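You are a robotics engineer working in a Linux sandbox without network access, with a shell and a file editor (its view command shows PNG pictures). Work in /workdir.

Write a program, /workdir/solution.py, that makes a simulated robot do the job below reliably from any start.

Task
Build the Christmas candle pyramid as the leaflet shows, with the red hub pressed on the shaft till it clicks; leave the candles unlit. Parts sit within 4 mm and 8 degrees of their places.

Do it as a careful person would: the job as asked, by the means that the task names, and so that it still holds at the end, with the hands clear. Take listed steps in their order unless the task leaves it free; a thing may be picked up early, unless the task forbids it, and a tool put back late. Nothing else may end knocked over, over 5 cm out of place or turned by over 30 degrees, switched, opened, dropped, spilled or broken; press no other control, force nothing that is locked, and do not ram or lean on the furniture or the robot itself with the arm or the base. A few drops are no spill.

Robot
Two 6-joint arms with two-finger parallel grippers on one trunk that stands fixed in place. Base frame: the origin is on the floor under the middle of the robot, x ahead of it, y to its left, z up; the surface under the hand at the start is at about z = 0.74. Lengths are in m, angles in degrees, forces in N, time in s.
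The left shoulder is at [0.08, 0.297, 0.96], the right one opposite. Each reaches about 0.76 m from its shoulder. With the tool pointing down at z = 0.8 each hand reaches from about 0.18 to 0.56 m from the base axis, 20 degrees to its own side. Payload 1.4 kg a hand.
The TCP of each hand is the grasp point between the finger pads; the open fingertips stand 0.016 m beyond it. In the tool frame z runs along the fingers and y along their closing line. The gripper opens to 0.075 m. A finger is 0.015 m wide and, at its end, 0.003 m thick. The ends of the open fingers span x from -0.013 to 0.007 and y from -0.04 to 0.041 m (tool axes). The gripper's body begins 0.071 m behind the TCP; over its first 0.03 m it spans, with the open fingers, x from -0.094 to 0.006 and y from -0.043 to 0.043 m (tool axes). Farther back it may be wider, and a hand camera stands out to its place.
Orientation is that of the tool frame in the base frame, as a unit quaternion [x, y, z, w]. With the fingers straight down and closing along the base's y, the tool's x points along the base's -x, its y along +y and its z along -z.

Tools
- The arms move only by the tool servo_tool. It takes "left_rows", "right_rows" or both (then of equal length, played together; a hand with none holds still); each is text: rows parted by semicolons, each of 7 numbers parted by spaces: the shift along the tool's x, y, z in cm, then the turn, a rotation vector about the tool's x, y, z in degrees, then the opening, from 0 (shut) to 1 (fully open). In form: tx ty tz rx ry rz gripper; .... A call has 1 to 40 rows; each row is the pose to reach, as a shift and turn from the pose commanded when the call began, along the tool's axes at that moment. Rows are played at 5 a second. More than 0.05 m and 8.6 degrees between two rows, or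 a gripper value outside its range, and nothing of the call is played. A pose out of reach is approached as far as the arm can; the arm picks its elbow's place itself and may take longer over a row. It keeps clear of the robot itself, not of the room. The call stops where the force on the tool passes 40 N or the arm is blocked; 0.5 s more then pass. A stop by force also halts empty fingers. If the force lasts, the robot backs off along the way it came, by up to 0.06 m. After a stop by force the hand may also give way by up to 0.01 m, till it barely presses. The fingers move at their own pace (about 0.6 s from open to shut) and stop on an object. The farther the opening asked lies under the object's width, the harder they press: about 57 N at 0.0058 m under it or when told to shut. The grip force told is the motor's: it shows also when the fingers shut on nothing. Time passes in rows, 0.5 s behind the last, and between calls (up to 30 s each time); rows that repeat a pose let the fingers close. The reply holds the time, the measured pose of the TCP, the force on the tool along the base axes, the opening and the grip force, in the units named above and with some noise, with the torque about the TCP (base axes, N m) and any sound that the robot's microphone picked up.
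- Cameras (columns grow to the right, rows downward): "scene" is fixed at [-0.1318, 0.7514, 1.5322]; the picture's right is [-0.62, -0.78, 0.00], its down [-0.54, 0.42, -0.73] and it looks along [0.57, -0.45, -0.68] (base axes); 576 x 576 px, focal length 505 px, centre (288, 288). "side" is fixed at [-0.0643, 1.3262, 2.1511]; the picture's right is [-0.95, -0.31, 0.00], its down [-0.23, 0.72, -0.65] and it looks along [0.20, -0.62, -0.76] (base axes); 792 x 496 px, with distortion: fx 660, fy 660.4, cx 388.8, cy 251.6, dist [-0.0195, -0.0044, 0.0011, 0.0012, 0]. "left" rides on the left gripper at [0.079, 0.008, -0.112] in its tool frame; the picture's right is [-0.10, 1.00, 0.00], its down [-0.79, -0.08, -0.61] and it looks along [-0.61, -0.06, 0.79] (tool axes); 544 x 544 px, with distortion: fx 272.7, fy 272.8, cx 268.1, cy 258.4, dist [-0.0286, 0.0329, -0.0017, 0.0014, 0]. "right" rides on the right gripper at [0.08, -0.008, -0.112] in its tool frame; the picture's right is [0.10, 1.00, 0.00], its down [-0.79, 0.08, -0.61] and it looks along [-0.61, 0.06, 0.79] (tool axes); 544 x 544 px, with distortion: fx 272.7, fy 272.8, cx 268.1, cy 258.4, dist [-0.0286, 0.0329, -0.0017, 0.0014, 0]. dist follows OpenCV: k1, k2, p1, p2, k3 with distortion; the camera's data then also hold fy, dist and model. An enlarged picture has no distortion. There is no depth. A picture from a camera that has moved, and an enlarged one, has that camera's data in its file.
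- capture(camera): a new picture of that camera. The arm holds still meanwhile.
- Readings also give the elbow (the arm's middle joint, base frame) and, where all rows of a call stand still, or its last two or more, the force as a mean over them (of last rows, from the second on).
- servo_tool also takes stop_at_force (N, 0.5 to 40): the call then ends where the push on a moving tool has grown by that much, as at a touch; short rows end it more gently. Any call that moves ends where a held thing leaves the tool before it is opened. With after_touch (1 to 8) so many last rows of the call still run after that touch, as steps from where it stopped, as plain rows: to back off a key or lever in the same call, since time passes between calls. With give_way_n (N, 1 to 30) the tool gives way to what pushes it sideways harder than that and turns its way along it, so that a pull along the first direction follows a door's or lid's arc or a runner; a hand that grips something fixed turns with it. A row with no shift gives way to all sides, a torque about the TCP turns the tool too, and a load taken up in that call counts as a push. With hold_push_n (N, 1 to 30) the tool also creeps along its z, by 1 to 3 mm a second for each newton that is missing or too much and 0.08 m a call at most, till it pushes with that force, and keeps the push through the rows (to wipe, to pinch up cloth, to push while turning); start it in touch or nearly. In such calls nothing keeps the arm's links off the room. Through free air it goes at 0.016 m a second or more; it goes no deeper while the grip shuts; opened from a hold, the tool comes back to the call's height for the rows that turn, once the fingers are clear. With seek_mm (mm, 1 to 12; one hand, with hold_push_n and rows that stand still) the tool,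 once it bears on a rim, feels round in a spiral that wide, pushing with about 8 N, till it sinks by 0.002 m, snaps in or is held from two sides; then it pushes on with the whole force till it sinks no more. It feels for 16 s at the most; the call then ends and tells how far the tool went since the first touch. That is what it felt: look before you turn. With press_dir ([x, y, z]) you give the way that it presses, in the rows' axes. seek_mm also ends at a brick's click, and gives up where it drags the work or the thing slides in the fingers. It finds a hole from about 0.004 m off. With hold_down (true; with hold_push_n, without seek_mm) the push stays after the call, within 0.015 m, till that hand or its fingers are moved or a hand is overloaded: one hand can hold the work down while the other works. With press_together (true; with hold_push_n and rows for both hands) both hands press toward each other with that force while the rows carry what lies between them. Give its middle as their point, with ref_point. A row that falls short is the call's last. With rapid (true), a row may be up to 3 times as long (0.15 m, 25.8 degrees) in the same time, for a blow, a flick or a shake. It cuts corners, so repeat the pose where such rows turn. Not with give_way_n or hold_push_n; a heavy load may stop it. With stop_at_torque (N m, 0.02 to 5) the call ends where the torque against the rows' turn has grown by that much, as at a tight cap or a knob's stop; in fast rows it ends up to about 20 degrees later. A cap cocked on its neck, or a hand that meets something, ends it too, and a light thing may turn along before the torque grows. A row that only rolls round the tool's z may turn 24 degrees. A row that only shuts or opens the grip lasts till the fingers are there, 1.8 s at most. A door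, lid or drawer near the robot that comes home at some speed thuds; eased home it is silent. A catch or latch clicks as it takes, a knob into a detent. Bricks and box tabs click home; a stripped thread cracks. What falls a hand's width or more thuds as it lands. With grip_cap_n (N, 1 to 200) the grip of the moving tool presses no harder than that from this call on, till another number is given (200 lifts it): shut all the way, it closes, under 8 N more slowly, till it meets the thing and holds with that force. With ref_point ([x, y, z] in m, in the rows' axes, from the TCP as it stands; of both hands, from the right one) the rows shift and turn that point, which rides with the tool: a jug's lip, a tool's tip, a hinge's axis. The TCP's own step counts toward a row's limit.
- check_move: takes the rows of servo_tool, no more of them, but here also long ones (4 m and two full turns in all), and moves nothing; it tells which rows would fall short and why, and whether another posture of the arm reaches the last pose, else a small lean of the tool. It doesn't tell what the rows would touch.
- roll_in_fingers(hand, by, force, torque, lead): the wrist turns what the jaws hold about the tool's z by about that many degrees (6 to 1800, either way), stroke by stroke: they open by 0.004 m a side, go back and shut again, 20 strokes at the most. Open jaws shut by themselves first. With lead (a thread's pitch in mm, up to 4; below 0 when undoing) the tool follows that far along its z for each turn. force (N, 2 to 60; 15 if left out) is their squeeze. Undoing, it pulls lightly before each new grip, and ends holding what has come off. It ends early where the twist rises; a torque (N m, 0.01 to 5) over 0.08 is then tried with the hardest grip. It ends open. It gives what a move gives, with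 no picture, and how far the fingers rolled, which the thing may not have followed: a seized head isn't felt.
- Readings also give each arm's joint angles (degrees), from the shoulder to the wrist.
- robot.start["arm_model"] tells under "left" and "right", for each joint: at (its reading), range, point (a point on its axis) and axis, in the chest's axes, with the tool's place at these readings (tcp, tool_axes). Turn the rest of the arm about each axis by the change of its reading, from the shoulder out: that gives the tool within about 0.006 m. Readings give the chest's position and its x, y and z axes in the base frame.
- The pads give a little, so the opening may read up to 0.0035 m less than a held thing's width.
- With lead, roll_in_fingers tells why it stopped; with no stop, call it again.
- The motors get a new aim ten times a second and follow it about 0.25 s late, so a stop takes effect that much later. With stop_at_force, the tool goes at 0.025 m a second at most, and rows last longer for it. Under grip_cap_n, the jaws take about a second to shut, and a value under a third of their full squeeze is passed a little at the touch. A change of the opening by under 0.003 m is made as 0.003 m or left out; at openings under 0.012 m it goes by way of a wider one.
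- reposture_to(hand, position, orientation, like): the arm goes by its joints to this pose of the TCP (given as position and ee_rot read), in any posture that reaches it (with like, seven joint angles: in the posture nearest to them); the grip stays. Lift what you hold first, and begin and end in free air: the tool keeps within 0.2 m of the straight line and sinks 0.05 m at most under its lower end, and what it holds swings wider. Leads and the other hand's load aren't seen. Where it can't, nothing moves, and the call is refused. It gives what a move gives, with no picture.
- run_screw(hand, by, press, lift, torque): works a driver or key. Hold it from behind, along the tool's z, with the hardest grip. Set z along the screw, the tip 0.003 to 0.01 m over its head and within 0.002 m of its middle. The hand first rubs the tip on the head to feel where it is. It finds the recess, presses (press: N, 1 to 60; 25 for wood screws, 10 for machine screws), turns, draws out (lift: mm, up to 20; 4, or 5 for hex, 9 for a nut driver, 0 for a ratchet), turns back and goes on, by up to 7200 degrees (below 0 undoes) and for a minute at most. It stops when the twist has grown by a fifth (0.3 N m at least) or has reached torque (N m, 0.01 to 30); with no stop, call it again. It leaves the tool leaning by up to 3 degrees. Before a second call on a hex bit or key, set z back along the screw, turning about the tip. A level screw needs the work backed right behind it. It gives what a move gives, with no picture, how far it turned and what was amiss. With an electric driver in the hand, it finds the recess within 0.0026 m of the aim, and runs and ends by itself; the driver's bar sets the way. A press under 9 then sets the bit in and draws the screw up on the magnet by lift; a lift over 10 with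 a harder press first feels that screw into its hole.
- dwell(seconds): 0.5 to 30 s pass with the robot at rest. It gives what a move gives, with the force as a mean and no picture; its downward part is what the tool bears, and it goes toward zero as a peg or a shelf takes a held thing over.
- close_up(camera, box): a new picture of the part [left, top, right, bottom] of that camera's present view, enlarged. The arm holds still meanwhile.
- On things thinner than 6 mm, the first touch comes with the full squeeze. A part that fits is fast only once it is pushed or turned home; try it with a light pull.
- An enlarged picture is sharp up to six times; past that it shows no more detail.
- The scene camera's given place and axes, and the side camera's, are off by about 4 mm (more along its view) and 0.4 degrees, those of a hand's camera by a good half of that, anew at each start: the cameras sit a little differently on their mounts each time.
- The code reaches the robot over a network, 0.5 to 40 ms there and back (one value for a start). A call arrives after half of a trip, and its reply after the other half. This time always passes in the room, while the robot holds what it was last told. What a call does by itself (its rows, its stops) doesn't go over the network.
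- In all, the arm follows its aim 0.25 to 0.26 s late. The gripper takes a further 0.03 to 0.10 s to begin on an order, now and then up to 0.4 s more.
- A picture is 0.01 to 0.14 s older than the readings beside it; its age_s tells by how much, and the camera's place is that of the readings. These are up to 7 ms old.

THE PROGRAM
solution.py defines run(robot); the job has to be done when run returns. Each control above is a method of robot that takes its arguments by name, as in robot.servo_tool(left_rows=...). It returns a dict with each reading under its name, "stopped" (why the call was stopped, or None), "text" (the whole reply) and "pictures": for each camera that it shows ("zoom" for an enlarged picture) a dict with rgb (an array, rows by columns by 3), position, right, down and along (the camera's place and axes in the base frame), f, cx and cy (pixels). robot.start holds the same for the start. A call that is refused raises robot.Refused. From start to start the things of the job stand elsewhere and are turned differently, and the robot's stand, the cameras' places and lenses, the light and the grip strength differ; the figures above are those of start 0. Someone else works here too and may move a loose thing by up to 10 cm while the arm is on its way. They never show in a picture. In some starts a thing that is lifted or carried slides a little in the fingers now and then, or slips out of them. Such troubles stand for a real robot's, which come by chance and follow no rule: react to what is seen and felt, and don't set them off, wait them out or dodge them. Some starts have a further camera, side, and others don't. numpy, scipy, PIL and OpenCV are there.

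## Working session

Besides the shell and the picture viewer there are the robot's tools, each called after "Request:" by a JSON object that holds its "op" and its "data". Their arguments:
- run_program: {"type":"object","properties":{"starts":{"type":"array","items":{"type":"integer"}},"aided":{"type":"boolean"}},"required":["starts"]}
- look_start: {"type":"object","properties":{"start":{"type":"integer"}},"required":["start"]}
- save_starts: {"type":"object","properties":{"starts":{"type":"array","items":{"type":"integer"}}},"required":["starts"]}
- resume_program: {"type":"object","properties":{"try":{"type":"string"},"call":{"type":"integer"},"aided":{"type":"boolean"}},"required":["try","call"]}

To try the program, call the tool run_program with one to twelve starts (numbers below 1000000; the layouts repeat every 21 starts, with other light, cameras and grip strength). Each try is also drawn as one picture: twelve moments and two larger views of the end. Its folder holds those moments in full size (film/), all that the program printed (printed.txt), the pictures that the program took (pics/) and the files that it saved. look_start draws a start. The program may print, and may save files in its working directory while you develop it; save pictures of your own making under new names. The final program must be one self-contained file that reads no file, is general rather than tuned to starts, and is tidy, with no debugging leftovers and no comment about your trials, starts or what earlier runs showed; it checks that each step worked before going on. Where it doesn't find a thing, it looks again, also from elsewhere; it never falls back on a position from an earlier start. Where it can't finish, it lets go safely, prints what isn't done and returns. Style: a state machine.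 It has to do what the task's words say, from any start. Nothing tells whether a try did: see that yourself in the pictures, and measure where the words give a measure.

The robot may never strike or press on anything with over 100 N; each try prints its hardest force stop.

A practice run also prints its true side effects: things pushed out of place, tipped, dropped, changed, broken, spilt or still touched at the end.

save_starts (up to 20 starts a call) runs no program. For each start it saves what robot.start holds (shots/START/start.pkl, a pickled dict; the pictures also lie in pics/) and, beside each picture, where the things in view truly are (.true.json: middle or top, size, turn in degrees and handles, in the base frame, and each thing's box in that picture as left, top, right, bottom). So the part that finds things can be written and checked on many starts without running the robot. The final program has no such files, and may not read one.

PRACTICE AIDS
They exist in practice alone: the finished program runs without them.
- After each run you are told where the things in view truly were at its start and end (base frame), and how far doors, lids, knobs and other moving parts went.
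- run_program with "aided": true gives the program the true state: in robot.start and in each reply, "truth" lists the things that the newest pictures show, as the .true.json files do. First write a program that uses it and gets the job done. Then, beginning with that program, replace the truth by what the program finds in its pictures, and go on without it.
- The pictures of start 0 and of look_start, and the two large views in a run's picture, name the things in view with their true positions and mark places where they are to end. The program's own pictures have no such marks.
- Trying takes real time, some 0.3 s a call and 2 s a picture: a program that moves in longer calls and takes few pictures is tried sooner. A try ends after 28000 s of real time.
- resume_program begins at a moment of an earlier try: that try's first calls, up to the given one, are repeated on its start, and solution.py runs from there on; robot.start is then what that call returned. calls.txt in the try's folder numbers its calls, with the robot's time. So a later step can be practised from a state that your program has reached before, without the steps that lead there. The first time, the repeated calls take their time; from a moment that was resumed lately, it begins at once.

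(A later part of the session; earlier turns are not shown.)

```bash
cd /workdir; cat src/a_geo.py src/b_shape.py src/c_parts.py
```

```text
import functools
import itertools
import math
import time

import cv2
import numpy as np
from scipy.sparse.csgraph import dijkstra
from scipy.spatial.transform import Rotation

cv2.setNumThreads(1)

# ---------------------------------------------------------------------------------------------
# Geometry. Poses are 4x4 matrices, lengths are in metres, angles in radians.
# ---------------------------------------------------------------------------------------------

MM = 0.001
DEG = math.pi / 180
EX, EY, EZ = np.eye(3)


def vec(*values):
    return np.array(values, float)


def norm(v):
    return np.linalg.norm(v, axis=-1)


def unit(v):
    return v / np.maximum(norm(v), 1e-12)[..., None]


def wrap(angle, period=2 * math.pi):
    return (angle + period / 2) % period - period / 2


def rot(rotvec):
    return cv2.Rodrigues(np.asarray(rotvec, float))[0]


def rotvec(matrix):
    return Rotation.from_matrix(matrix).as_rotvec()


def rot_about(axis, angle):
    """Rotation matrices about the x, y or z axis (0, 1, 2), for any array of angles."""
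    angle = np.asarray(angle, float)
    i, j = (axis + 1) % 3, (axis + 2) % 3
    out = np.zeros(angle.shape + (3, 3))
    out[..., axis, axis] = 1
    out[..., i, i] = out[..., j, j] = np.cos(angle)
    out[..., j, i] = np.sin(angle)
    out[..., i, j] = -np.sin(angle)
    return out


def rx(angle):
    return rot_about(0, angle)


def ry(angle):
    return rot_about(1, angle)


def rz(angle):
    return rot_about(2, angle)


def rot_between(a, b):
    """The shortest rotation that takes the unit vector a to the unit vector b."""
    axis = np.cross(a, b)
    if norm(axis) < 1e-9 and a @ b < 0:
        axis = np.cross(a, EX if abs(a[0]) < 0.9 else EY) * 1e-9
    return rot(unit(axis) * math.atan2(norm(axis), a @ b))


def pose(position=(0, 0, 0), rotation=None):
    position = np.asarray(position, float)
    rotation = np.eye(3) if rotation is None else rotation
    out = np.zeros(np.broadcast_shapes(position.shape[:-1], rotation.shape[:-2]) + (4, 4))
    out[..., :3, :3] = rotation
    out[..., :3, 3] = position
    out[..., 3, 3] = 1
    return out


def inv(T):
    back = np.swapaxes(T[..., :3, :3], -1, -2)
    return pose(-(back @ T[..., :3, 3:])[..., 0], back)


def apply(T, points):
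    """Points (n, 3) or one point, carried by one pose or by an array of poses."""
    points = np.asarray(points, float)
    if points.ndim == 1:
        return T[..., :3, :3] @ points + T[..., :3, 3]
    return points @ np.swapaxes(T[..., :3, :3], -1, -2) + T[..., None, :3, 3]


def shifted(T, shift):
    out = np.array(T)
    out[..., :3, 3] += shift
    return out


def turned(T, rotation, centre):
    return pose(centre - rotation @ centre, rotation) @ T


def nudged(T, step):
    """The pose shifted by step[:3] and turned about its own origin by step[3:], in the outer axes."""
    return pose(T[:3, 3] + step[:3], rot(step[3:]) @ T[:3, :3])


def gap(A, B):
    """The step that takes pose A to pose B."""
    return np.concatenate([B[:3, 3] - A[:3, 3], rotvec(B[:3, :3] @ A[:3, :3].T)])


def yaw_of(T):
    return math.atan2(T[1, 0] - T[0, 1], T[0, 0] + T[1, 1])


def polar(radius, angle, z=0.0):
    return vec(radius * math.cos(angle), radius * math.sin(angle), z)


# ---------------------------------------------------------------------------------------------
# Arm kinematics. The six angles are swing, shoulder, elbow, wrist pitch, wrist yaw and roll,
# all zero with the upper arm upright, the forearm ahead and the fingers pointing down.
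# ---------------------------------------------------------------------------------------------

SHOULDER_AHEAD = 0.02
UPPER_ARM = 0.264
FOREARM = vec(0.245, 0, 0.06)
WRIST_DROP = 0.074
WRIST_TO_TCP = vec(0.044, 0, 0.1663)
FINGERS_DOWN = np.diag([-1.0, 1.0, -1.0])
JOINT_LOW = vec(-148, -88, -88, -178, -88, -118) * DEG
JOINT_HIGH = vec(148, 118, 85, -2, 88, 118) * DEG


def arm_frames(root, q):
    """The joints' places (..., 6, 3), their axes (..., 6, 3) and the tool's pose."""
    q = np.asarray(q, float)
    swing = rz(q[..., 0])
    upper = swing @ ry(q[..., 1])
    fore = upper @ ry(q[..., 2])
    pitch = fore @ ry(q[..., 3])
    yaw = pitch @ rx(q[..., 4])
    tool = yaw @ rz(q[..., 5]) @ FINGERS_DOWN
    shoulder = root + swing[..., 0] * SHOULDER_AHEAD
    elbow = shoulder + upper[..., 2] * UPPER_ARM
    knuckle = elbow + fore @ FOREARM
    wrist = knuckle - pitch[..., 2] * WRIST_DROP
    points = np.stack([root + 0 * wrist, shoulder, elbow, knuckle, wrist, wrist], -2)
    axes = np.stack([swing[..., 2]] + [swing[..., 1]] * 3 + [pitch[..., 0], yaw[..., 2]], -2)
    return points, axes, pose(wrist + tool @ WRIST_TO_TCP, tool)


def arm_angles(root, T):
    """Joint angles for tool poses, and the room left to the nearest limit (below 0: out of reach)."""
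    wrist = T[..., :3, 3] - T[..., :3, :3] @ WRIST_TO_TCP - root
    swing = np.arctan2(wrist[..., 1], wrist[..., 0])
    M = rz(-swing) @ T[..., :3, :3] @ FINGERS_DOWN
    pitch = np.arctan2(M[..., 0, 2], M[..., 2, 2])
    yaw = -np.arcsin(np.clip(M[..., 1, 2], -1, 1))
    roll = np.arctan2(M[..., 1, 0], M[..., 1, 1])
    ahead = norm(wrist[..., :2]) - SHOULDER_AHEAD + WRIST_DROP * np.sin(pitch)
    up = wrist[..., 2] + WRIST_DROP * np.cos(pitch)
    fore = norm(FOREARM)
    cosine = (ahead ** 2 + up ** 2 - UPPER_ARM ** 2 - fore ** 2) / (2 * UPPER_ARM * fore)
    bend = np.arccos(np.clip(cosine, -1, 1))
    shoulder = np.arctan2(ahead, up) - np.arctan2(fore * np.sin(bend), UPPER_ARM + fore * np.cos(bend))
    elbow = bend - math.atan2(FOREARM[0], FOREARM[2])
    q = np.stack([swing, shoulder, elbow, wrap(pitch - shoulder - elbow + math.pi / 2) - math.pi / 2,
                  yaw, roll], -1)
    room = np.minimum(q - JOINT_LOW, JOINT_HIGH - q).min(-1)
    return q, np.minimum(room, (0.97 - cosine) * 2)


def tool_axes(heading, lean, spin=0.0):
    """Fingers down with the camera behind, leaned toward the heading and spun about their own axis."""
    return rz(heading) @ ry(-np.asarray(lean)) @ rz(spin) @ FINGERS_DOWN


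# ---------------------------------------------------------------------------------------------
# Shapes: edges for matching against pictures, convex cells for hiding and clearance.
# ---------------------------------------------------------------------------------------------

TRAY, HOLE, TEAK, PINE, RED, GREEN, WHITE, BLACK, BRASS = range(9)
CELL_FACES = 14
GOLDEN = 0.6180339887
FAR = 20 * MM
SPOKES = np.array(list(itertools.product((-1, -0.3, 0.3, 1), repeat=3)))


def ring(radius, count, start=0.0, centre=(0, 0)):
    angles = start + np.arange(count) * 2 * math.pi / count
    return np.stack([np.cos(angles), np.sin(angles)], 1) * radius + centre


def rectangle(x0, x1, y0, y1, bevel=0.0):
    if not bevel:
        return vec((x0, y0), (x1, y0), (x1, y1), (x0, y1))
    return vec((x0 + bevel, y0), (x1 - bevel, y0), (x1, y0 + bevel), (x1, y1 - bevel),
               (x1 - bevel, y1), (x0 + bevel, y1), (x0, y1 - bevel), (x0, y0 + bevel))


def with_z(outline, z):
    return np.column_stack([outline, np.full(len(outline), float(z))])


def midpoints(length, spacing):
    count = max(1, round(length / spacing))
    return (np.arange(count) + 0.5) / count


def thinned(points, grain):
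    return points[np.unique(np.round(points / grain) @ (1, 1e4, 1e8), return_index=True)[1]]


class Shape:
    """Built in millimetres, kept in metres."""

    def __init__(self, spacing=1.0, grain=4.0):
        self.spacing, self.grain, self.grid = spacing, grain, None
        self.edges, self.limbs, self.planes, self.spheres, self.skin = [], [], [], [], []

    def edge(self, points, tangents, normal_a, normal_b, stuff_a, stuff_b=None):
        """Points where face a, to the tangent's left, meets face b. Without stuff_b: an outline only."""
        columns = [points * MM, tangents, normal_a, normal_b, [stuff_a], [-1 if stuff_b is None else stuff_b]]
        self.edges.append(np.hstack([np.broadcast_to(c, (len(points), np.shape(c)[-1])) for c in columns]))

    def line(self, start, end, *faces):
        self.edge(start + midpoints(norm(end - start), self.spacing)[:, None] * (end - start),
                  unit(end - start), *faces)

    def patch(self, a, b, c, d):
        """Covers the face between the lines ab and cd with skin points."""
        u, v = (np.linspace(0, 1, 2 + int(max(norm(p), norm(q)) / self.grain * 1.5))
                for p, q in ((b - a, d - c), (c - a, d - b)))
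        near, far = a + u[:, None] * (b - a), c + u[:, None] * (d - c)
        self.skin.append((near + v[:, None, None] * (far - near)).reshape(-1, 3) * MM)

    def cell(self, lower, upper):
        """A convex solid between two outlines that run anticlockwise; returns its faces' normals."""
        points = np.vstack([lower, upper])
        onward = np.roll(lower + upper, -1, 0) - lower - upper
        top = unit(np.cross(onward[0], onward[1]))
        normals = np.vstack([unit(np.cross(onward, upper - lower)), -top, top])
        planes = np.column_stack([normals, (points @ normals.T).max(0) * MM])
        self.planes.append(planes[np.arange(CELL_FACES) % len(planes)])
        centre = (points.min(0) + points.max(0)) / 2
        self.spheres.append(np.append(centre, norm(points - centre).max()) * MM)
        return normals

    def loft(self, lower, upper, stuff=None, sharp=True, foot=True, lid=True):
        """A convex solid with its edges; one that is not sharp shows only its outline."""
        normals = self.cell(lower, upper)
        crease = stuff if sharp else None
        count = len(lower)
        for i in range(count):
            j = (i + 1) % count
            self.patch(lower[i], lower[j], upper[i], upper[j])
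            if lid:
                self.patch(upper[i], upper[j], upper.mean(0), upper.mean(0))
            if stuff is None:
                continue
            if lid:
                self.line(upper[i], upper[j], normals[-1], normals[i], stuff, crease)
            if foot:
                self.line(lower[i], lower[j], normals[i], normals[-2], stuff, crease)
            self.line(lower[j], upper[j], normals[i], normals[j], stuff, crease)
        return self

    def prism(self, outline, z0, z1, stuff=None, frame=np.eye(4), **style):
        return self.loft(apply(frame, with_z(outline, z0)), apply(frame, with_z(outline, z1)), stuff, **style)

    def box(self, x0, x1, y0, y1, z0, z1, stuff=None, **style):
        return self.prism(rectangle(x0, x1, y0, y1), z0, z1, stuff, **style)

    def mark(self, outline, z, inside, outside):
        """A hole's rim or an inlay on a face that looks up."""
        points = with_z(outline, z)
        for start, end in zip(points, np.roll(points, -1, 0)):
            self.line(start, end, EZ, EZ, inside, outside)
        return self

    def disc(self, centre, radius, z, inside, outside):
        count = max(16, round(2 * math.pi * radius / self.spacing))
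        self.edge(with_z(ring(radius, count, 0, centre), z), with_z(ring(1, count, math.pi / 2), 0),
                  EZ, EZ, inside, outside)
        return self

    def lathe(self, profile, stuff, creases=()):
        """A turned solid about z. The profile holds (radius, z) from the foot up; creases index it."""
        profile = np.array(profile, float)
        profile = np.vstack([(0, profile[0, 1]), profile, (0, profile[-1, 1])])
        steps = np.diff(profile, axis=0)
        normals = unit(np.column_stack([steps[:, 1], -steps[:, 0]]))
        for k, (start, step, normal) in enumerate(zip(profile, steps, normals)):
            if step[1] > 0:
                along = start + midpoints(norm(step), self.spacing)[:, None] * step
                self.limbs.append(np.column_stack([along * MM, np.tile([*normal, stuff], (len(along), 1))]))
                end = start + step
                self.cell(with_z(ring(start[0], 12), start[1]), with_z(ring(end[0], 12), end[1]))
            for radius, z in start + np.linspace(0, 1, 1 + int(norm(step) / 4), endpoint=False)[:, None] * step:
                self.skin.append(with_z(ring(radius, 3 + int(radius * 1.5), z), z) * MM)
            bulge = k and steps[k - 1, 0] * step[1] - steps[k - 1, 1] * step[0] > 0
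            if bulge or k - 1 in creases:
                count = max(12, round(2 * math.pi * start[0] / self.spacing))
                above, below = (with_z(ring(n[0], count), n[1]) for n in (normal, normals[k - 1]))
                self.edge(with_z(ring(start[0], count), start[1]), with_z(ring(1, count, math.pi / 2), 0),
                          above, below, stuff, stuff if k - 1 in creases else None)
        return self

    def done(self):
        self.edges = np.vstack(self.edges or [np.zeros((0, 14))])
        self.limbs = np.vstack(self.limbs or [np.zeros((0, 5))])
        self.planes, self.spheres = np.array(self.planes), np.array(self.spheres)
        skin = np.vstack(self.skin)
        self.corners = skin[np.unique((skin @ SPOKES.T).argmax(0))]
        self.skin = np.vstack([thinned(skin, self.grain * MM), self.corners])
        self.centre = (self.skin.min(0) + self.skin.max(0)) / 2
        self.radius = norm(self.skin - self.centre).max()
        return self

    def outline(self, eye):
        """What shows from eye: points, tangents, the stuff to the left and right (-1: open), and a lottery."""
        point, tangent, a, b = (self.edges[:, k:k + 3] for k in (0, 3, 6, 9))
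        stuff_a, stuff_b = self.edges[:, 12], self.edges[:, 13]
        sight = unit(eye - point)
        face_a, face_b = (a * sight).sum(1), (b * sight).sum(1)
        only_a, only_b = (face_a > 0) & (face_b <= 0), (face_b > 0) & (face_a <= 0)
        both = (face_a > 0) & (face_b > 0) & (stuff_b >= 0)
        keep = np.flatnonzero(only_a | only_b | both)
        flip = only_b[keep] | (both & (face_a < 0.06) & (face_b > face_a))[keep]
        own = np.where(flip & (stuff_b[keep] >= 0), stuff_b[keep], stuff_a[keep])
        other = np.where((both & (np.minimum(face_a, face_b) > 0.06))[keep], stuff_b[keep], -1)
        found = [(point[keep], tangent[keep] * np.where(flip, -1, 1)[:, None], own, other, keep)]
        radius, z, out, up, stuff = self.limbs.T
        cosine = (out * radius + up * (z - eye[2])) / (out * max(math.hypot(*eye[:2]), 1e-9))
        keep = np.flatnonzero(np.abs(cosine) < 1)
        for side in (1, -1):
            angle = math.atan2(eye[1], eye[0]) + side * np.arccos(cosine[keep])
            way = np.column_stack([np.cos(angle), np.sin(angle)])
            found.append((np.column_stack([way * radius[keep, None], z[keep]]),
                          side * np.column_stack([-way * up[keep, None], out[keep]]),
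                          stuff[keep], np.full(len(keep), -1), keep))
        point, tangent, own, other, index = (np.concatenate(column) for column in zip(*found))
        return point, tangent, own.astype(int), other.astype(int), index * GOLDEN % 1

    def hides(self, eye, points, margin):
        """Which points lie behind the solid, grown by margin, as seen from eye."""
        rays = points - eye
        length = norm(rays)
        rays = rays / length[:, None]
        centres = self.spheres[:, :3] - eye
        along = rays @ centres.T
        reach = self.spheres[:, 3] + max(margin, 0) * 1.7
        i, k = np.nonzero(((centres ** 2).sum(1) - along ** 2 < reach ** 2) & (along - reach < length[:, None]))
        planes = self.planes[k]
        rate = np.einsum('pfd,pd->pf', planes[..., :3], rays[i])
        cross = (planes[..., 3] + margin - planes[..., :3] @ eye) / np.where(np.abs(rate) < 1e-9, 1e-9, rate)
        enter = np.where(rate <= -1e-9, cross, 0).max(1, initial=0)
        leave = np.where(rate > -1e-9, cross, np.inf).min(1, initial=np.inf)
        hidden = np.zeros(len(points), bool)
        hidden[i[(enter < leave) & (enter < length[i] - 4 * max(margin, 0))]] = True
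        return hidden

    def distance(self, points):
        """How far points lie outside the solid (below 0: inside), up to FAR, read from a grid."""
        if self.grid is None:
            self.step = max(1.0 * MM, np.prod(np.ptp(self.skin, axis=0) + 2 * FAR) ** (1 / 3) / 100)
            self.corner = np.float32(self.skin.min(0) - FAR - self.step)
            axes = [np.arange(low, high + FAR + 2 * self.step, self.step, dtype=np.float32)
                    for low, high in zip(self.corner, self.skin.max(0))]
            self.grid = np.full([len(axis) for axis in axes], FAR, np.float32)
            for planes, sphere in zip(np.float32(self.planes), self.spheres):
                window = tuple(slice(*np.searchsorted(axis, (c - sphere[3] - FAR, c + sphere[3] + FAR)))
                               for axis, c in zip(axes, sphere))
                x, y, z = np.ix_(*(axis[part] for axis, part in zip(axes, window)))
                depth = functools.reduce(np.maximum, (a * x + b * y + (c * z - d) for a, b, c, d in planes))
                self.grid[window] = np.minimum(self.grid[window], depth)
            self.grid[[0, -1]] = self.grid[:, [0, -1]] = self.grid[:, :, [0, -1]] = FAR
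        index = ((points - self.corner) * np.float32(1 / self.step) + np.float32(0.5)).astype(np.int32)
        return self.grid.take(np.ravel_multi_index(np.moveaxis(index, -1, 0), self.grid.shape, mode='clip'))


# ---------------------------------------------------------------------------------------------
# The kit. The world frame is the tray's: origin on its top, x away from the robot, y to the left.
# ---------------------------------------------------------------------------------------------

D = dict(tx0=-212, tx1=129.6, ty0=-380, ty1=380, tz=9,
         prx=-88, prw=14, pry0=-290, pry1=-124, prz=12,
         crx=-162, crw=14, cry0=-215, cry1=-39, crz=12,
         frx=-162, frw=16, fry0=-16, fry1=128, frz=10, fh=3.5,
         ax0=-153, ax1=-127.4, ay0=153, ay1=337, az=20, sx=-140.1, sl=6.1, sw=3.9, rx=-93.1, rw=2.8, rz=19.8, step=136,
         bh=18, ba=102.7, bp=73.5, bpr=4.6, bc=85, bcr=7.4, bcb=15, b0=4.2, b0b=8,
         ch=9, cw=10.7, cl=85.2, cr=5, cb=5.5, cc=17, cc2=13.7, cz=11.5, cH=24, c0=4.9,
         dr=55.9, dz0=12.4, dz1=21.7, dh=35, dhr=3.4, sr=3.9, sz=163.8, tr=2.5,
         hr=28.7, hh=19, hs0=13.2, hs1=24.8, hsw=3.7, kr=7.2, kz=37,
         pl=62, pw=5, pz0=13, pz1=24.3, pt=10.8, ptw=3.4, pa=36, pb=18.5, pbz=18)


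def tray_shape():
    d = D
    s = Shape(2.5, 4.5).box(d['tx0'], d['tx1'], d['ty0'], d['ty1'], -d['tz'], 0, TRAY, foot=False)
    s.box(d['prx'] - d['prw'], d['prx'] + d['prw'], d['pry0'], d['pry1'], 0, d['prz'], TRAY)
    s.box(d['crx'] - d['crw'], d['crx'] + d['crw'], d['cry0'], d['cry1'], 0, d['crz'], TRAY)
    s.box(d['frx'] - d['frw'], d['frx'] + d['frw'], d['fry0'], d['fry1'], 0, d['frz'], TRAY)
    for y in (0, 56, 112):
        s.disc((d['frx'], y), d['fh'], d['frz'], HOLE, TRAY)
    for x in (0, d['step']):
        s.box(x + d['ax0'], x + d['ax1'], d['ay0'], d['ay1'], 0, d['az'], TRAY)
        s.box(x + d['rx'] - d['rw'], x + d['rx'] + d['rw'], d['ay0'], d['ay1'], 0, d['rz'], TRAY)
        for y in (170, 245, 320):
            s.mark(rectangle(x + d['sx'] - d['sl'], x + d['sx'] + d['sl'], y - d['sw'], y + d['sw']), d['az'], HOLE, TRAY)
    return s.done()


def base_shape():
    d = D
    s = Shape(1.5, 5).prism(ring(d['ba'] / math.cos(math.pi / 8), 8, math.pi / 8), 0, d['bh'], TEAK)
    for centre in ring(d['bp'], 4, math.pi / 4):
        s.disc(centre, d['bpr'], d['bh'], HOLE, TEAK)
    for centre in ring(d['bc'], 4):
        s.disc(centre, d['bcr'], d['bh'], HOLE, BRASS).disc(centre, d['bcb'], d['bh'], BRASS, TEAK)
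    return s.disc((0, 0), d['b0'], d['bh'], HOLE, BRASS).disc((0, 0), d['b0b'], d['bh'], BRASS, TEAK).done()


def cross_shape():
    d = D
    s = Shape()
    for k in range(2):
        s.prism(rectangle(-d['cl'], d['cl'], -d['cw'], d['cw'], d['cb']), 0, d['ch'], TEAK,
                pose(rotation=rz((k + 0.5) * math.pi / 2)))
    for centre in ring(d['bp'], 4, math.pi / 4):
        s.disc(centre, d['cr'], d['ch'], HOLE, TEAK)
    s.lathe([(d['cc'], 0), (d['cc'], d['ch']), (d['cc2'], d['cz']), (d['cc2'], d['cH'] - 1.5), (d['cc2'] - 1.5, d['cH'])], TEAK)
    return s.disc((0, 0), d['c0'], d['cH'], HOLE, TEAK).done()


def turntable_shape():
    d = D
    s = Shape().lathe([(d['dr'], d['dz0']), (d['dr'], d['dz1'])], WHITE, creases=(1,))
    s.lathe([(2.5, 0), (3.7, 2), (3.7, d['dz0'])], PINE)
    s.lathe([(d['sr'], d['dz1']), (d['sr'], d['sz']), (d['tr'], d['sz']), (d['tr'], 178), (1.5, 180)], PINE)
    for centre in ring(d['dh'], 3, math.pi):
        s.disc(centre, d['dhr'], d['dz1'], HOLE, WHITE)
    return s.done()


def hub_shape():
    d = D
    s = Shape().lathe([(d['hr'], 0), (d['hr'], d['hh'])], RED, creases=(1,))
    s.lathe([(d['kr'], d['hh']), (d['kr'], d['kz'] - 3), (d['kr'] - 3, d['kz'])], RED)
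    for k in range(6):
        s.mark(rectangle(d['hs0'], d['hs1'], -d['hsw'], d['hsw']) @ rz(k * math.pi / 3)[:2, :2].T, d['hh'], HOLE, RED)
    return s.done()


def pillar_shape():
    return Shape().lathe([(2.8, 0), (4, 1.5), (4, 10), (8, 10), (8, 22), (5, 27), (7.6, 32), (5.3, 38), (7.4, 52), (7.5, 80),
                          (5.5, 97), (7.6, 102), (5, 106), (8, 110), (8, 124), (4, 124), (4, 134.5), (2.4, 137)], PINE).done()


def candle_shape():
    return Shape().lathe([(5.8, 0), (6.9, 1.5), (6.9, 65), (1.3, 73)], RED).done()


def tree_shape():
    s = Shape().lathe([(2, 0), (3, 1.2), (3, 8), (8.5, 8), (8.5, 11), (3.5, 11), (3.5, 16)], PINE)
    return s.lathe([(15, 16), (15, 24), (10.5, 28), (12, 29), (12, 36), (7.5, 40), (9, 41), (9, 48), (5.5, 54), (6.5, 55), (0.8, 67)], GREEN).done()


def snowman_shape():
    s = Shape().lathe([(2, 0), (3, 1.2), (3, 8)], PINE)
    s.lathe([(7, 8), (12, 13), (14, 20), (12.5, 27), (8, 32), (9.5, 38), (8, 45)], WHITE)
    return s.lathe([(11.5, 45), (11.5, 47), (7.3, 47), (7.3, 59)], BLACK).done()


def paddle_shape():
    """Origin at the middle of the tenon's end; x along the stem, z up."""
    d = D
    s = Shape()
    along = pose((0, 0, 0), vec((0, 0, 1), (1, 0, 0), (0, 1, 0)))
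    x0 = -d['pt'] / 2
    s.prism(rectangle(-d['pw'], d['pw'], d['pz0'], d['pz1'], 0.9), x0, x0 + d['pl'], PINE, along, sharp=False)
    s.box(x0, -x0, -d['ptw'], d['ptw'], 0, d['pz0'], PINE, sharp=False)
    half = [(58, 8.7), (102, 20.3), (107, 19.3), (112, 13), (115.2, 6), (116, 2)]
    outline = vec(*[(x, -y) for x, y in half], *half[::-1]) * (1, d['pb'] / 20 / math.cos(d['pa'] * DEG))
    s.prism(outline, -1, 1, PINE, pose((x0, 0, d['pbz']), rx(d['pa'] * DEG)), sharp=False)
    return s.done()


def finger_shape(side):
    """The finger on the tool's +y or -y side, measured from its pad."""
    s = Shape(1.5)
    cuts = [with_z(rectangle(back, 6, *sorted((side * inner, side * outer))), z) for z, back, inner, outer in
            ((14.5, -6.4, 0, 2.7), (-12, -30, 0.9, 7.1), (-50, -64, 2.7, 23.2), (-63.5, -97, 2.7, 24.5))]
    for upper, lower in zip(cuts, cuts[1:]):
        s.loft(lower, upper, BLACK, sharp=False, foot=False, lid=upper is cuts[0])
    s.box(-97, 7, *sorted((side * -8, side * 25)), -72, -63.5)
    return s.done()


def palm_shape():
    """The gripper's body and motor."""
    s = Shape(grain=7).box(-95, 7, -44, 44, -92, -64).box(-95, -70, -16, 16, -112, -92)
    return s.prism(ring(30, 12, 0, (-44, 0)), -196, -92).done()


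def camera_shape():
    """The hand camera on its stalk, in the tool's axes but from the lens."""
    s = Shape().box(-98, 0, -6, 6, -18, -6)
    return s.box(-12, 12, -14, 14, -26, 1, frame=pose(rotation=ry(-38 * DEG))).done()
```

```bash
cd /workdir; cat src/d_see.py
```

```text
# ---------------------------------------------------------------------------------------------
# Seeing: frames with uncertain poses are fitted so that their shapes' edges lie on the pictures'.
# ---------------------------------------------------------------------------------------------

def spread(shift, turn):
    """A pose's covariance from its deviations in millimetres and degrees, for all axes or each."""
    return np.diag(np.concatenate([np.ones(3) * shift * MM, np.ones(3) * turn * DEG]) ** 2 + 1e-12)


class Frame:
    """A pose within a parent frame, perhaps with a shape."""

    def __init__(self, local, parent=None, shape=None):
        self.local, self.parent, self.shape = np.array(local), parent, shape

    @property
    def T(self):
        return self.local if self.parent is None else self.parent.T @ self.local

    def chain(self):
        return [self] + (self.parent.chain() if self.parent else [])

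    def attach(self, parent):
        self.local = self.T if parent is None else inv(parent.T) @ self.T
        self.parent = parent


def camera_pose(picture):
    u, _, v = np.linalg.svd(np.column_stack([picture['right'], picture['down'], picture['along']]))
    return pose(picture['position'], u @ v)


def log_colour(rgb):
    """Brightness and two colour ratios, all as logarithms."""
    logs = np.log(np.maximum(rgb, 0) + 8)
    return np.stack([logs.mean(-1), logs[..., 0] - logs[..., 1], logs[..., 1] - logs[..., 2]], -1)


class View:
    """A picture and the frame of its camera. Pixels here are those of a lens without distortion."""

    def __init__(self, picture, camera, gain=(1, 1, 1)):
        self.camera, self.gain = camera, np.float32(gain)
        self.rgb = np.asarray(picture['rgb'], np.uint8)
        self.size = vec(*self.rgb.shape[1::-1])
        self.focal = vec(picture['f'], picture.get('fy', picture['f']))
        self.middle = vec(picture['cx'], picture['cy'])
        self.dist = picture.get('dist')
        self.levels = [self.rgb]

    def pixels(self, points):
        seen = apply(inv(self.camera.T), points)
        depth = np.maximum(seen[..., 2], 1e-3)
        return seen[..., :2] / depth[..., None] * self.focal + self.middle, depth

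    def rays(self, pixels):
        flat = (pixels - self.middle) / self.focal
        return unit(np.concatenate([flat, np.ones(flat.shape[:-1] + (1,))], -1) @ self.camera.T[:3, :3].T)

    def on_level(self, pixels, z):
        rays, eye = self.rays(pixels), self.camera.T[:3, 3]
        return eye + rays * ((z - eye[2]) / np.minimum(rays[..., 2:], -1e-3))

    def inside(self, pixels, border=0):
        return ((pixels > border) & (pixels < self.size - border)).all(-1)

    def distorted(self, pixels):
        if self.dist is None:
            return pixels
        k1, k2, p1, p2, k3 = self.dist
        x, y = np.moveaxis(np.clip((pixels - self.middle) / self.focal, -2, 2), -1, 0)
        r2 = x * x + y * y
        scale = 1 + r2 * (k1 + r2 * (k2 + r2 * k3))
        return np.stack([x * scale + 2 * p1 * x * y + p2 * (r2 + 2 * x * x),
                         y * scale + 2 * p2 * x * y + p1 * (r2 + 2 * y * y)], -1) * self.focal + self.middle

    def sample(self, pixels, level=0):
        """Colours at a two-dimensional array of pixels, blurred by halving the picture level times."""
        while len(self.levels) <= level:
            self.levels.append(cv2.pyrDown(self.levels[-1]))
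        where = ((self.distorted(pixels) - 0.5) / 2 ** level).astype(np.float32)
        return cv2.remap(self.levels[level], where, None, cv2.INTER_LINEAR, borderMode=cv2.BORDER_REPLICATE) * self.gain


class Outline:
    """The points of some frames' edges that show in a view."""

    def __init__(self, view, frames, solids, spacing=5.0, most=150):
        self.view = view
        eye = view.camera.T[:3, 3]
        found = []
        for k, frame in enumerate(frames):
            T = frame.T
            local, tangent, own, other, lottery = frame.shape.outline(apply(inv(T), eye))
            point = apply(T, local)
            pixel, depth = view.pixels(point)
            step = view.pixels(point + tangent @ T[:3, :3].T * frame.shape.spacing * MM)[0] - pixel
            chance = np.where(view.inside(pixel, 5) & (depth > 0.03), norm(step) / spacing, 0)
            limit = most * (3 if frame.shape.radius > 0.1 else 1.5)
            keep = lottery < chance * min(1, limit / max(chance.sum(), 1))
            found.append((local[keep], point[keep], unit(step[keep]), own[keep], other[keep], np.full(keep.sum(), k)))
        local, point, tangent, own, other, owner = (np.concatenate(column) for column in zip(*found))
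        shown = np.ones(len(point), bool)
        for solid in solids:
            back = inv(solid.T)
            mine = owner == (frames.index(solid) if solid in frames else -1)
            for group, margin in ((mine, -0.25 * MM), (~mine, getattr(solid, 'blur', 0.6 * MM))):
                i = np.flatnonzero(group & shown)
                if len(i):
                    shown[i] = ~solid.shape.hides(apply(back, eye), apply(back, point[i]), margin)
        self.frames = frames
        self.local, self.tangent, self.own, self.other, self.owner = (
            column[shown] for column in (local, tangent, own, other, owner))
        self.normal = self.tangent[:, ::-1] * (-1, 1)
        self.pixel, self.depth = view.pixels(point[shown])

    def __len__(self):
        return len(self.owner)

    def points(self):
        poses = np.array([frame.T for frame in self.frames])[self.owner]
        return np.einsum('pij,pj->pi', poses[:, :3, :3], self.local) + poses[:, :3, 3]

    def linearise(self, free):
        """How far each point has moved along its normal, and how that changes with the free frames."""
        view, points = self.view, self.points()
        pixel, depth = view.pixels(points)
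        scaled = self.normal * view.focal
        slope = np.column_stack([scaled, -(self.normal * (pixel - view.middle)).sum(1)]) / depth[:, None]
        slope = slope @ view.camera.T[:3, :3].T
        jacobian = np.zeros((len(points), 6 * len(free)))
        chains, watcher = [frame.chain() for frame in self.frames], view.camera.chain()
        for k, frame in enumerate(free):
            sign = (np.array([frame in chain for chain in chains], int) - (frame in watcher))[self.owner]
            i = np.flatnonzero(sign)
            if len(i):
                axes = frame.parent.T[:3, :3] if frame.parent else np.eye(3)
                push = slope[i] * sign[i, None]
                jacobian[i, 6 * k:6 * k + 3] = push @ axes
                jacobian[i, 6 * k + 3:6 * k + 6] = np.cross(points[i] - frame.T[:3, 3], push) @ axes
        return ((pixel - self.pixel) * self.normal).sum(1), jacobian

    def measure(self, reach):
        """Finds the three likeliest edges within reach pixels across each point."""
        level = int(np.clip(math.ceil(math.log2(max(reach, 1) / 14)), 0, 3))
        self.stride = stride = 2 ** level
        half = math.ceil(reach / stride) + 3
        line = self.pixel[:, None] + np.arange(-half, half + 1)[:, None] * stride * self.normal[:, None]
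        before, middle, after = (self.view.sample(line + k * stride * self.tangent[:, None], level)
                                 for k in (-1.5, 0, 1.5))
        colour = (before + middle + after) / 3
        slope = norm(colour[:, 2:] - colour[:, :-2])
        sideways = norm(after - before)[:, 2:-2] * (2 / 3)
        left, peak, right = slope[:, :-2], slope[:, 1:-1], slope[:, 2:]
        logs = log_colour(colour)
        inner, outer = logs[:, :-4], logs[:, 4:]
        contrast = norm((outer - inner) * (1, 2, 2))
        score = contrast ** 2 / (contrast ** 2 + 0.15 ** 2) * peak ** 2 / (peak ** 2 + 4 * sideways ** 2 + 25)
        score *= plausible(inner, outer, self.own[:, None], self.other[:, None])
        score *= (peak > left) & (peak >= right) & self.view.inside(line[:, 2:-2], 2 * stride)
        offset = np.arange(2 - half, half - 1) + (right - left) / np.maximum(2 * (2 * peak - left - right), 1e-6)
        best = np.argsort(-score, 1)[:, :3]
        self.score = np.take_along_axis(score, best, 1)
        self.offset = np.where(self.score > 0, np.take_along_axis(offset, best, 1), 0) * stride


def plausible(inner, outer, own, other):
    darker = np.clip((outer[..., 0] - inner[..., 0]) / 0.2, 0.1, 1)
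    return np.where(own == HOLE, darker, 1)


class Fit:
    """Moves the free frames (a dict of each to its covariance) to match the views, pass by pass."""

    def __init__(self, views, frames, solids, free, reaches=(4, 1.5), most=150):
        self.free, self.views = list(free), views
        priors = [frame.local.copy() for frame in self.free]
        information = np.zeros((6 * len(free),) * 2)
        for k, frame in enumerate(self.free):
            information[6 * k:6 * k + 6, 6 * k:6 * k + 6] = np.linalg.inv(free[frame])
        self.covariance = np.linalg.inv(information)
        for reach in reaches:
            self.outlines = [o for o in (Outline(view, frames, solids, most=most) for view in views) if len(o)]
            for o in self.outlines:
                o.reach = max(3.0, reach * MM * o.view.focal[0] / np.median(o.depth))
                o.measure(o.reach)
            for share in (0.5, 0.35, 0.25, 0.18, 0.12):
                stiffness = information.copy()
                pull = information @ np.concatenate([gap(f.local, p) for f, p in zip(self.free, priors)])
                for o in self.outlines:
                    moved, jacobian = o.linearise(self.free)
                    width = max(0.8 * o.stride, o.reach * share)
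                    miss = o.offset - moved[:, None]
                    belief = o.score * np.exp(-0.5 * (miss / width) ** 2)
                    belief /= belief.sum(1, keepdims=True) + 0.08
                    o.support = (o.score * np.exp(-0.5 * (miss / (1.2 * o.stride)) ** 2)).max(1)
                    stiffness += (jacobian.T * belief.sum(1)) @ jacobian / (1.5 * width) ** 2
                    pull += jacobian.T @ (belief * miss).sum(1) / (1.5 * width) ** 2
                    o.miss, o.belief = miss, belief
                self.covariance = np.linalg.inv(stiffness)
                for frame, step in zip(self.free, (self.covariance @ pull).reshape(-1, 6)):
                    frame.local = nudged(frame.local, step)

    def support(self, frame=None, view=None):
        """The share of the frame's visible edge points that found an edge, and their number."""
        marks = [o.support if frame is None else o.support[o.owner == o.frames.index(frame)]
                 for o in self.outlines if view in (None, o.view)]
        marks = np.concatenate(marks + [np.zeros(0)])
        return (marks > 0.25).sum() / max(len(marks), 1), len(marks)

    def spread(self, frame):
        k = 6 * self.free.index(frame)
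        return self.covariance[k:k + 6, k:k + 6]
```

```bash
cd /workdir; cat src/f_arm.py src/g_plan.py
```

```text
# ---------------------------------------------------------------------------------------------
# An arm. Its readings are off by some millimetres and degrees, so a Kalman filter learns from
# the hand camera where it stands, and each joint's offset, sag and play.
# ---------------------------------------------------------------------------------------------

FULL_OPENING = 75 * MM
STAND, OFFSET, SAG, PLAY, STRAY, DRIFT = (slice(a, b) for a, b in
                                          ((0, 6), (6, 12), (12, 18), (18, 24), (24, 30), (30, 33)))
ARM_DOUBT = np.concatenate([vec(15, 15, 5) * MM, vec(0.6, 0.8, 2.5) * DEG, vec(0.5, 1.5, 1.5, 2.5, 2.5, 2.5) * DEG,
                            vec(0, 0.15, 0.2, 0.8, 1.0, 0.5) * DEG, vec(0.07, 0.02, 0.02, 0.04, 0.06, 0.06) * DEG,
                            vec(0.06, 0.05, 0.08, 0.12, 0.15, 0.15) * DEG, vec(0.6, 0.6, 0.6) * MM])
SLACK = vec(0.13, 0.1, 0.1, 0.1, 0.1, 0.1) * DEG
FRICTION_LAG = vec(0.1, 0.3, 0.35, 0.3, 0.2, 0.25) * DEG
LINK_RADII = vec(42, 45, 48, 42, 40, 40, 40, 46, 41) * MM


class Blocked(Exception):
    """A move ended before its goal."""


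def link_balls(root, q):
    """Centres of the balls of LINK_RADII that cover the arm from its shoulder to its wrist."""
    points, axes, _ = arm_frames(root, q)
    shoulder, elbow, knuckle, wrist = (points[..., k, :] for k in (1, 2, 3, 4))
    fore = rz(q[..., 0]) @ ry(q[..., 1] + q[..., 2])
    return np.stack([(shoulder + elbow) / 2, (shoulder + 3 * elbow) / 4, elbow]
                    + [elbow + fore @ (FOREARM * (share, 0, 0.95)) for share in (0.2, 0.4, 0.6, 0.8)]
                    + [knuckle, wrist + axes[..., 4, :] * 0.068], -2)


class Arm:
    def __init__(self, robot, side):
        self.robot, self.side = robot, side
        self.root = vec(0.06, 0.3 if side == 'left' else -0.3, 0.96)
        self.stand = pose()
        self.state, self.covariance = np.zeros(len(ARM_DOUBT)), np.diag(ARM_DOUBT ** 2)
        self.state[PLAY][0] = SLACK[0]
        self.command = self.read_pose(robot.start)
        self.reading = arm_angles(self.root, self.command)[0]
        self.play, self.lag = np.zeros(6), np.zeros(6)
        self.mount = inv(self.command) @ camera_pose(robot.start['pictures'][side])
        self.lens = robot.start['pictures'][side]
        self.hand = Frame(pose(), None, palm_shape())
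        self.camera = Frame(self.mount, self.hand)
        self.stalk = Frame(pose(self.mount[:3, 3]), self.hand, camera_shape())
        self.fingers = [Frame(pose(), self.hand, finger_shape(sign)) for sign in (1, -1)]
        for frame in self.solids():
            frame.blur = 1.5 * MM
        self.grip, self.held = 1.0, None
        self.take_in(robot.start)

    def solids(self):
        return [self.hand, self.stalk] + self.fingers

    def read_pose(self, reply):
        return pose(reply[self.side + '_position'], Rotation.from_quat(reply[self.side + '_ee_rot']).as_matrix())

    # ----- from readings to the world and back

    def footing(self, state=None):
        state = self.state if state is None else state
        return shifted(nudged(self.stand @ pose(self.root), state[STAND]), state[DRIFT])

    def errors(self, q, play, state):
        points, axes, T = arm_frames(np.zeros(3), q)
        weights = ((points[..., 2, :], 4, 1), (points[..., 3, :], 7, 2), (apply(T, (-0.035, 0, -0.11)), 9, 5))
        torque = sum((np.cross(at[..., None, :] - points, -EZ * weight) * axes).sum(-1) * (np.arange(6) <= last)
                     for at, weight, last in weights)
        return state[OFFSET] + state[STRAY] + state[SAG] * torque - state[PLAY] * play

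    def true_pose(self, state):
        q = self.reading + self.errors(self.reading, self.play, state)
        return self.footing(state) @ arm_frames(np.zeros(3), q)[2]

    def angles(self, T):
        """The true joint angles for hand poses, and the room that is left to the joints' limits."""
        q, room = arm_angles(np.zeros(3), inv(self.footing()) @ T)
        told = q - self.state[OFFSET]
        return q, np.minimum(room, np.minimum(told - JOINT_LOW, JOINT_HIGH - told).min(-1))

    def pose_at(self, q):
        return self.footing() @ arm_frames(np.zeros(3), q)[2]

    def balls_at(self, q):
        return apply(self.footing(), link_balls(np.zeros(3), q))

    @property
    def q(self):
        return self.angles(self.hand.T)[0]

    def moved_to(self, reading):
        step = reading - self.reading
        self.reading, self.play = reading, np.clip(self.play + step / SLACK, -1, 1)
        keep = np.ones(len(self.state))
        keep[STRAY] = np.exp(-np.abs(step) / (4 * DEG) - norm(step) / (40 * DEG))
        keep[DRIFT] = math.exp(-norm(step) / (25 * DEG))
        self.state = self.state * keep
        self.covariance = self.covariance * np.outer(keep, keep) + np.diag((1 - keep ** 2) * ARM_DOUBT ** 2)
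        self.hand.local = self.true_pose(self.state)

    def take_in(self, reply):
        self.moved_to(arm_angles(self.root, self.read_pose(reply))[0])
        self.width = reply[self.side + '_gripper_width']
        self.force = self.stand[:3, :3] @ reply[self.side + '_contact_force']
        for finger, sign in zip(self.fingers, (1, -1)):
            finger.local = pose((0, sign * self.width / 2, 0))

    def doubt(self):
        """The covariance of the hand's pose."""
        self.expected = self.true_pose(self.state)
        self.slopes = np.column_stack([gap(self.expected, self.true_pose(self.state + step)) / 1e-5
                                       for step in np.eye(len(self.state)) * 1e-5])
        return self.slopes @ self.covariance @ self.slopes.T + spread(0.15, 0.03)

    def learn(self, covariance):
        """Takes in a fit that began with doubt() and has left the hand with this covariance."""
        before = self.slopes @ self.covariance @ self.slopes.T + spread(0.15, 0.03)
        gain = self.covariance @ self.slopes.T @ np.linalg.inv(before)
        self.state = self.state + gain @ gap(self.expected, self.hand.local)
        self.covariance = self.covariance - gain @ (before - covariance) @ gain.T

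    # ----- moving

    def send(self, readings, **options):
        """Plays poses, given as the joint readings that they should bring, in calls of 40 rows."""
        poses = arm_frames(self.root, np.array(readings))[2]
        for first in range(0, len(poses), 40):
            steps = inv(self.command) @ poses[first:first + 40]
            rows = np.column_stack([steps[:, :3, 3] * 100, rotvec(steps[:, :3, :3]) / DEG, np.full(len(steps), self.grip)])
            text = ';'.join(' '.join('%.4f' % value for value in row) for row in rows)
            reply = self.robot.servo_tool(**{self.side + '_rows': text}, **options)
            self.command = self.read_pose(reply) if reply['stopped'] else self.command @ steps[-1]
            self.take_in(reply)
            if reply['stopped']:
                raise Blocked(reply['stopped'])
        return reply

    def aim(self):
        return arm_angles(self.root, self.command)[0]

    def follow(self, waypoints, speeds, **options):
        """Goes through true joint angles, each at its speed in metres a row, leading the friction."""
        readings, last, play = [self.aim()], self.q, self.play
        for q, speed in zip(waypoints, np.broadcast_to(speeds, len(waypoints))):
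            play = np.clip(play + (q - last) / SLACK, -1, 1)
            goal = q - self.errors(q, play, self.state) + FRICTION_LAG * play + self.lag
            start, last = readings[-1], q
            for count in range(1, 400):
                stretch = start + (goal - start) * np.linspace(0, 1, count + 1)[:, None]
                poses = arm_frames(self.root, stretch)[2]
                steps = inv(poses[:-1]) @ poses[1:]
                if max(norm(steps[:, :3, 3]).max() / speed, norm(rotvec(steps[:, :3, :3])).max() / (7.5 * DEG)) <= 1:
                    break
            readings += list(stretch[1:])
        self.goal = last
        return self.send(readings[1:], **options)

    def line(self, T, start=None):
        """Joint angles along the straight way to a pose."""
        start = self.hand.T if start is None else start
        step = gap(start, T)
        count = 1 + int(max(norm(step[:3]) / (20 * MM), norm(step[3:]) / (7 * DEG)))
        return self.angles(np.array([nudged(start, step * (k + 1) / count) for k in range(count)]))[0]

    def glide(self, T, speed=12 * MM, **options):
        return self.follow(self.line(T), speed, **options)

        self.grip = float(np.clip(opening / FULL_OPENING, 0, 1))
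        return self.send([self.aim()] * 2)

    # ----- pictures

    def snap(self, spot=None, radius=None):
        """A picture from the hand, or an enlarged one of what lies within radius of a spot."""
        if spot is None:
            picture = self.robot.capture(camera=self.side)['pictures'][self.side]
        else:
            whole = View(self.lens, self.camera)
            pixel, depth = whole.pixels(spot)
            half = int(np.clip(radius * whole.focal[0] / depth, whole.size[0] / 12 + 1, whole.size.min() / 2 - 1))
            left, top = (int(v) for v in np.clip(whole.distorted(pixel) - half, 0, whole.size - 2 * half))
            box = [left, top, left + 2 * half, top + 2 * half]
            picture = self.robot.close_up(camera=self.side, box=box)['pictures']['zoom']
        self.moved_to(arm_angles(self.root, camera_pose(picture) @ inv(self.mount))[0])
        return View(picture, self.camera)


# ---------------------------------------------------------------------------------------------
# Planning: clearance from the room, the kit and the other arm; ways between postures.
# ---------------------------------------------------------------------------------------------

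TABLE_TOP = -9 * MM
TRAY_BOX = vec((-212, -380, -9), (130, 380, 0)) * MM
ROOM = np.concatenate([[TRAY_BOX], vec(
    ((-265, -600, -60), (220, 600, -9)),       # table
    ((-310, -999, -99), (400, -570, 999)),     # armoire
    ((-999, 580, -99), (400, 999, 999)),       # left wall
    ((128, -450, 55), (400, 450, 105)),        # ledge under the leaflets
    ((155, -450, 55), (400, 450, 190)),        # leaflets
    ((170, -999, 190), (400, 999, 999)),
    ((30, -520, 497), (400, 520, 999)),        # shelf
    ((-110, 415, -9), (110, 600, 35)),         # cloths
    ((-230, -560, -9), (100, -392, 28))) * MM])
TRUNK = vec([(-0.4, -0.44, 0.84), (0.185, 0.44, 0.905)])


def box_distance(points, boxes):
    """From points (..., 3) to the nearest of some boxes, each given by two corners."""
    nearest = np.full(points.shape[:-1], 1.0)
    low, high = points.reshape(-1, 3).min(0) - 0.08, points.reshape(-1, 3).max(0) + 0.08
    for start, end in boxes[(boxes[:, 0] < high).all(1) & (boxes[:, 1] > low).all(1)]:
        out = np.maximum(start - points, points - end)
        nearest = np.minimum(nearest, norm(np.maximum(out, 0)) + np.minimum(out.max(-1), 0))
    return nearest


def hand_distance(arm, points, opening):
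    """How far points, given in the tool's axes, lie from the fingers; the body counts as 3 mm larger."""
    folded = points.copy()
    folded[..., 1] = np.abs(points[..., 1]) - opening / 2
    body = np.minimum(arm.hand.shape.distance(points), arm.stalk.shape.distance(points - np.float32(arm.stalk.local[:3, 3])))
    return np.minimum(arm.fingers[0].shape.distance(folded), body - 3 * MM)


def hand_points(arm, opening, which):
    """The hand's skin or corners, in the tool's axes."""
    places = [np.zeros(3), arm.stalk.local[:3, 3], EY * opening / 2, -EY * opening / 2]
    return np.vstack([getattr(frame.shape, which) + place for frame, place in zip(arm.solids(), places)])


class Space:
    """What an arm has to keep clear of."""

    def __init__(self, arm, solids, other=None):
        self.arm = arm
        self.balls = None if other is None else other.balls_at(other.q)
        solids = list(solids) + (other.solids() if other else [])
        cloud = np.vstack([apply(solid.T, solid.shape.skin) for solid in solids])
        self.cloud = np.float32(cloud[(cloud[:, 2] > 0.5 * MM) | (box_distance(cloud, ROOM[:1]) > 0.5 * MM)])
        self.coarse = thinned(self.cloud[self.cloud[:, 2] > 30 * MM], 15 * MM)

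    def clearance(self, q, opening, load=None):
        """The least gap in each posture, up to FAR. load is a shape and its pose in the hand."""
        q = np.reshape(q, (-1, 6))
        return np.concatenate([self.gaps(q[k:k + 12], opening, load) for k in range(0, len(q), 12)] + [np.zeros(0)])

    def gaps(self, q, opening, load):
        arm = self.arm
        T, balls = arm.pose_at(q), arm.balls_at(q)
        corners = hand_points(arm, opening, 'corners')
        if load:
            corners = np.vstack([corners, apply(load[1], load[0].corners)])
        corners = apply(T, corners)
        gaps = [box_distance(corners, ROOM).min(1), (box_distance(balls, ROOM) - LINK_RADII).min(1),
                box_distance(apply(inv(arm.stand), corners), TRUNK).min(1) - 5 * MM,
                (box_distance(apply(inv(arm.stand), balls[:, 5:]), TRUNK) - LINK_RADII[5:]).min(1)]
        if len(self.coarse):
            squares = (balls ** 2).sum(-1)[..., None] - 2 * balls @ self.coarse.T + (self.coarse ** 2).sum(1)
            gaps.append((np.sqrt(np.maximum(squares.min(2), 0)) - LINK_RADII).min(1) - 10 * MM)
        if self.balls is not None:
            gaps.append((norm(balls[:, :, None] - self.balls) - LINK_RADII[:, None] - LINK_RADII).min((1, 2)) - 15 * MM)
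            gaps.append((norm(corners[:, :, None] - self.balls[3:]) - LINK_RADII[3:]).min((1, 2)) - 15 * MM)
        low, high = corners.min((0, 1)) - FAR, corners.max((0, 1)) + FAR
        near = self.cloud[((self.cloud > low) & (self.cloud < high)).all(1)]
        if len(near):
            gaps.append(hand_distance(arm, apply(np.float32(inv(T)), near), opening).min(1))
            if load:
                gaps.append(load[0].distance(apply(np.float32(inv(T @ load[1])), near)).min(1) - 3 * MM)
        return np.minimum(np.min(gaps, 0), FAR - 3 * MM)

    def way(self, start, goal, opening, load=None):
        """Postures that lead from start to goal, by a lazy search among some more; None if there are none."""
        arm, rng = self.arm, np.random.default_rng(0)
        ends = arm.pose_at(np.array([start, goal]))
        exits = [shifted(T, EZ * up + unit((arm.footing()[:3, 3] - T[:3, 3]) * (1, 1, 0)) * back - T[:3, 2] * out)
                 for T in ends for up in (0, 0.025, 0.06, 0.1, 0.15, 0.2)
                 for back, out in ((0, 0), (0, 0.04), (0.06, 0), (0.12, 0))]
        q, room = arm.angles(np.array(exits))
        blends = start + (goal - start) * rng.uniform(-0.1, 1.1, (60, 1)) + rng.normal(0, 0.25, (60, 6))
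        blends[:, 1:3] -= rng.uniform(0, 0.5, (60, 2))
        q = np.vstack([q[room > 0], blends[arm.angles(arm.pose_at(blends))[1] > 0.05]])
        at_ends = self.clearance([start, goal], opening, load)
        clear = self.clearance(q, opening, load)
        for margin in (14 * MM, 8 * MM, 3 * MM):
            nodes = np.vstack([start, goal, q[clear >= margin]])
            need = np.concatenate([np.minimum(at_ends - 1.5 * MM, margin), np.full(len(nodes) - 2, margin)])
            marks = apply(arm.pose_at(nodes), vec((0, 0, 0), (0.09, 0, -0.12), (-0.04, 0, -0.2)))
            length = norm(marks[:, None] - marks).max(2)
            cost, checked = length + 0.02 + 0.3 * np.abs(nodes[:, None] - nodes).max(2) * 0.2, set()
            for _ in range(150):
                before = dijkstra(cost, indices=0, return_predecessors=True)[1]
                if before[1] < 0:
                    break
                path = [1]
                while path[-1]:
                    path.append(before[path[-1]])
                for a, b in set(zip(path, path[1:])) - checked:
                    share = np.linspace(0, 1, 3 + int(cost[a, b] / (12 * MM)))
                    least = np.minimum(margin, np.minimum(need[a] + share * length[a, b] / 8,
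                                                          need[b] + (1 - share) * length[a, b] / 8))
                    if (self.clearance(nodes[a] + (nodes[b] - nodes[a]) * share[:, None], opening, load) < least - 1e-6).any():
                        cost[a, b] = cost[b, a] = np.inf
                        break
                    checked.add((a, b))
                else:
                    return nodes[path[-2::-1]]
        return None
```

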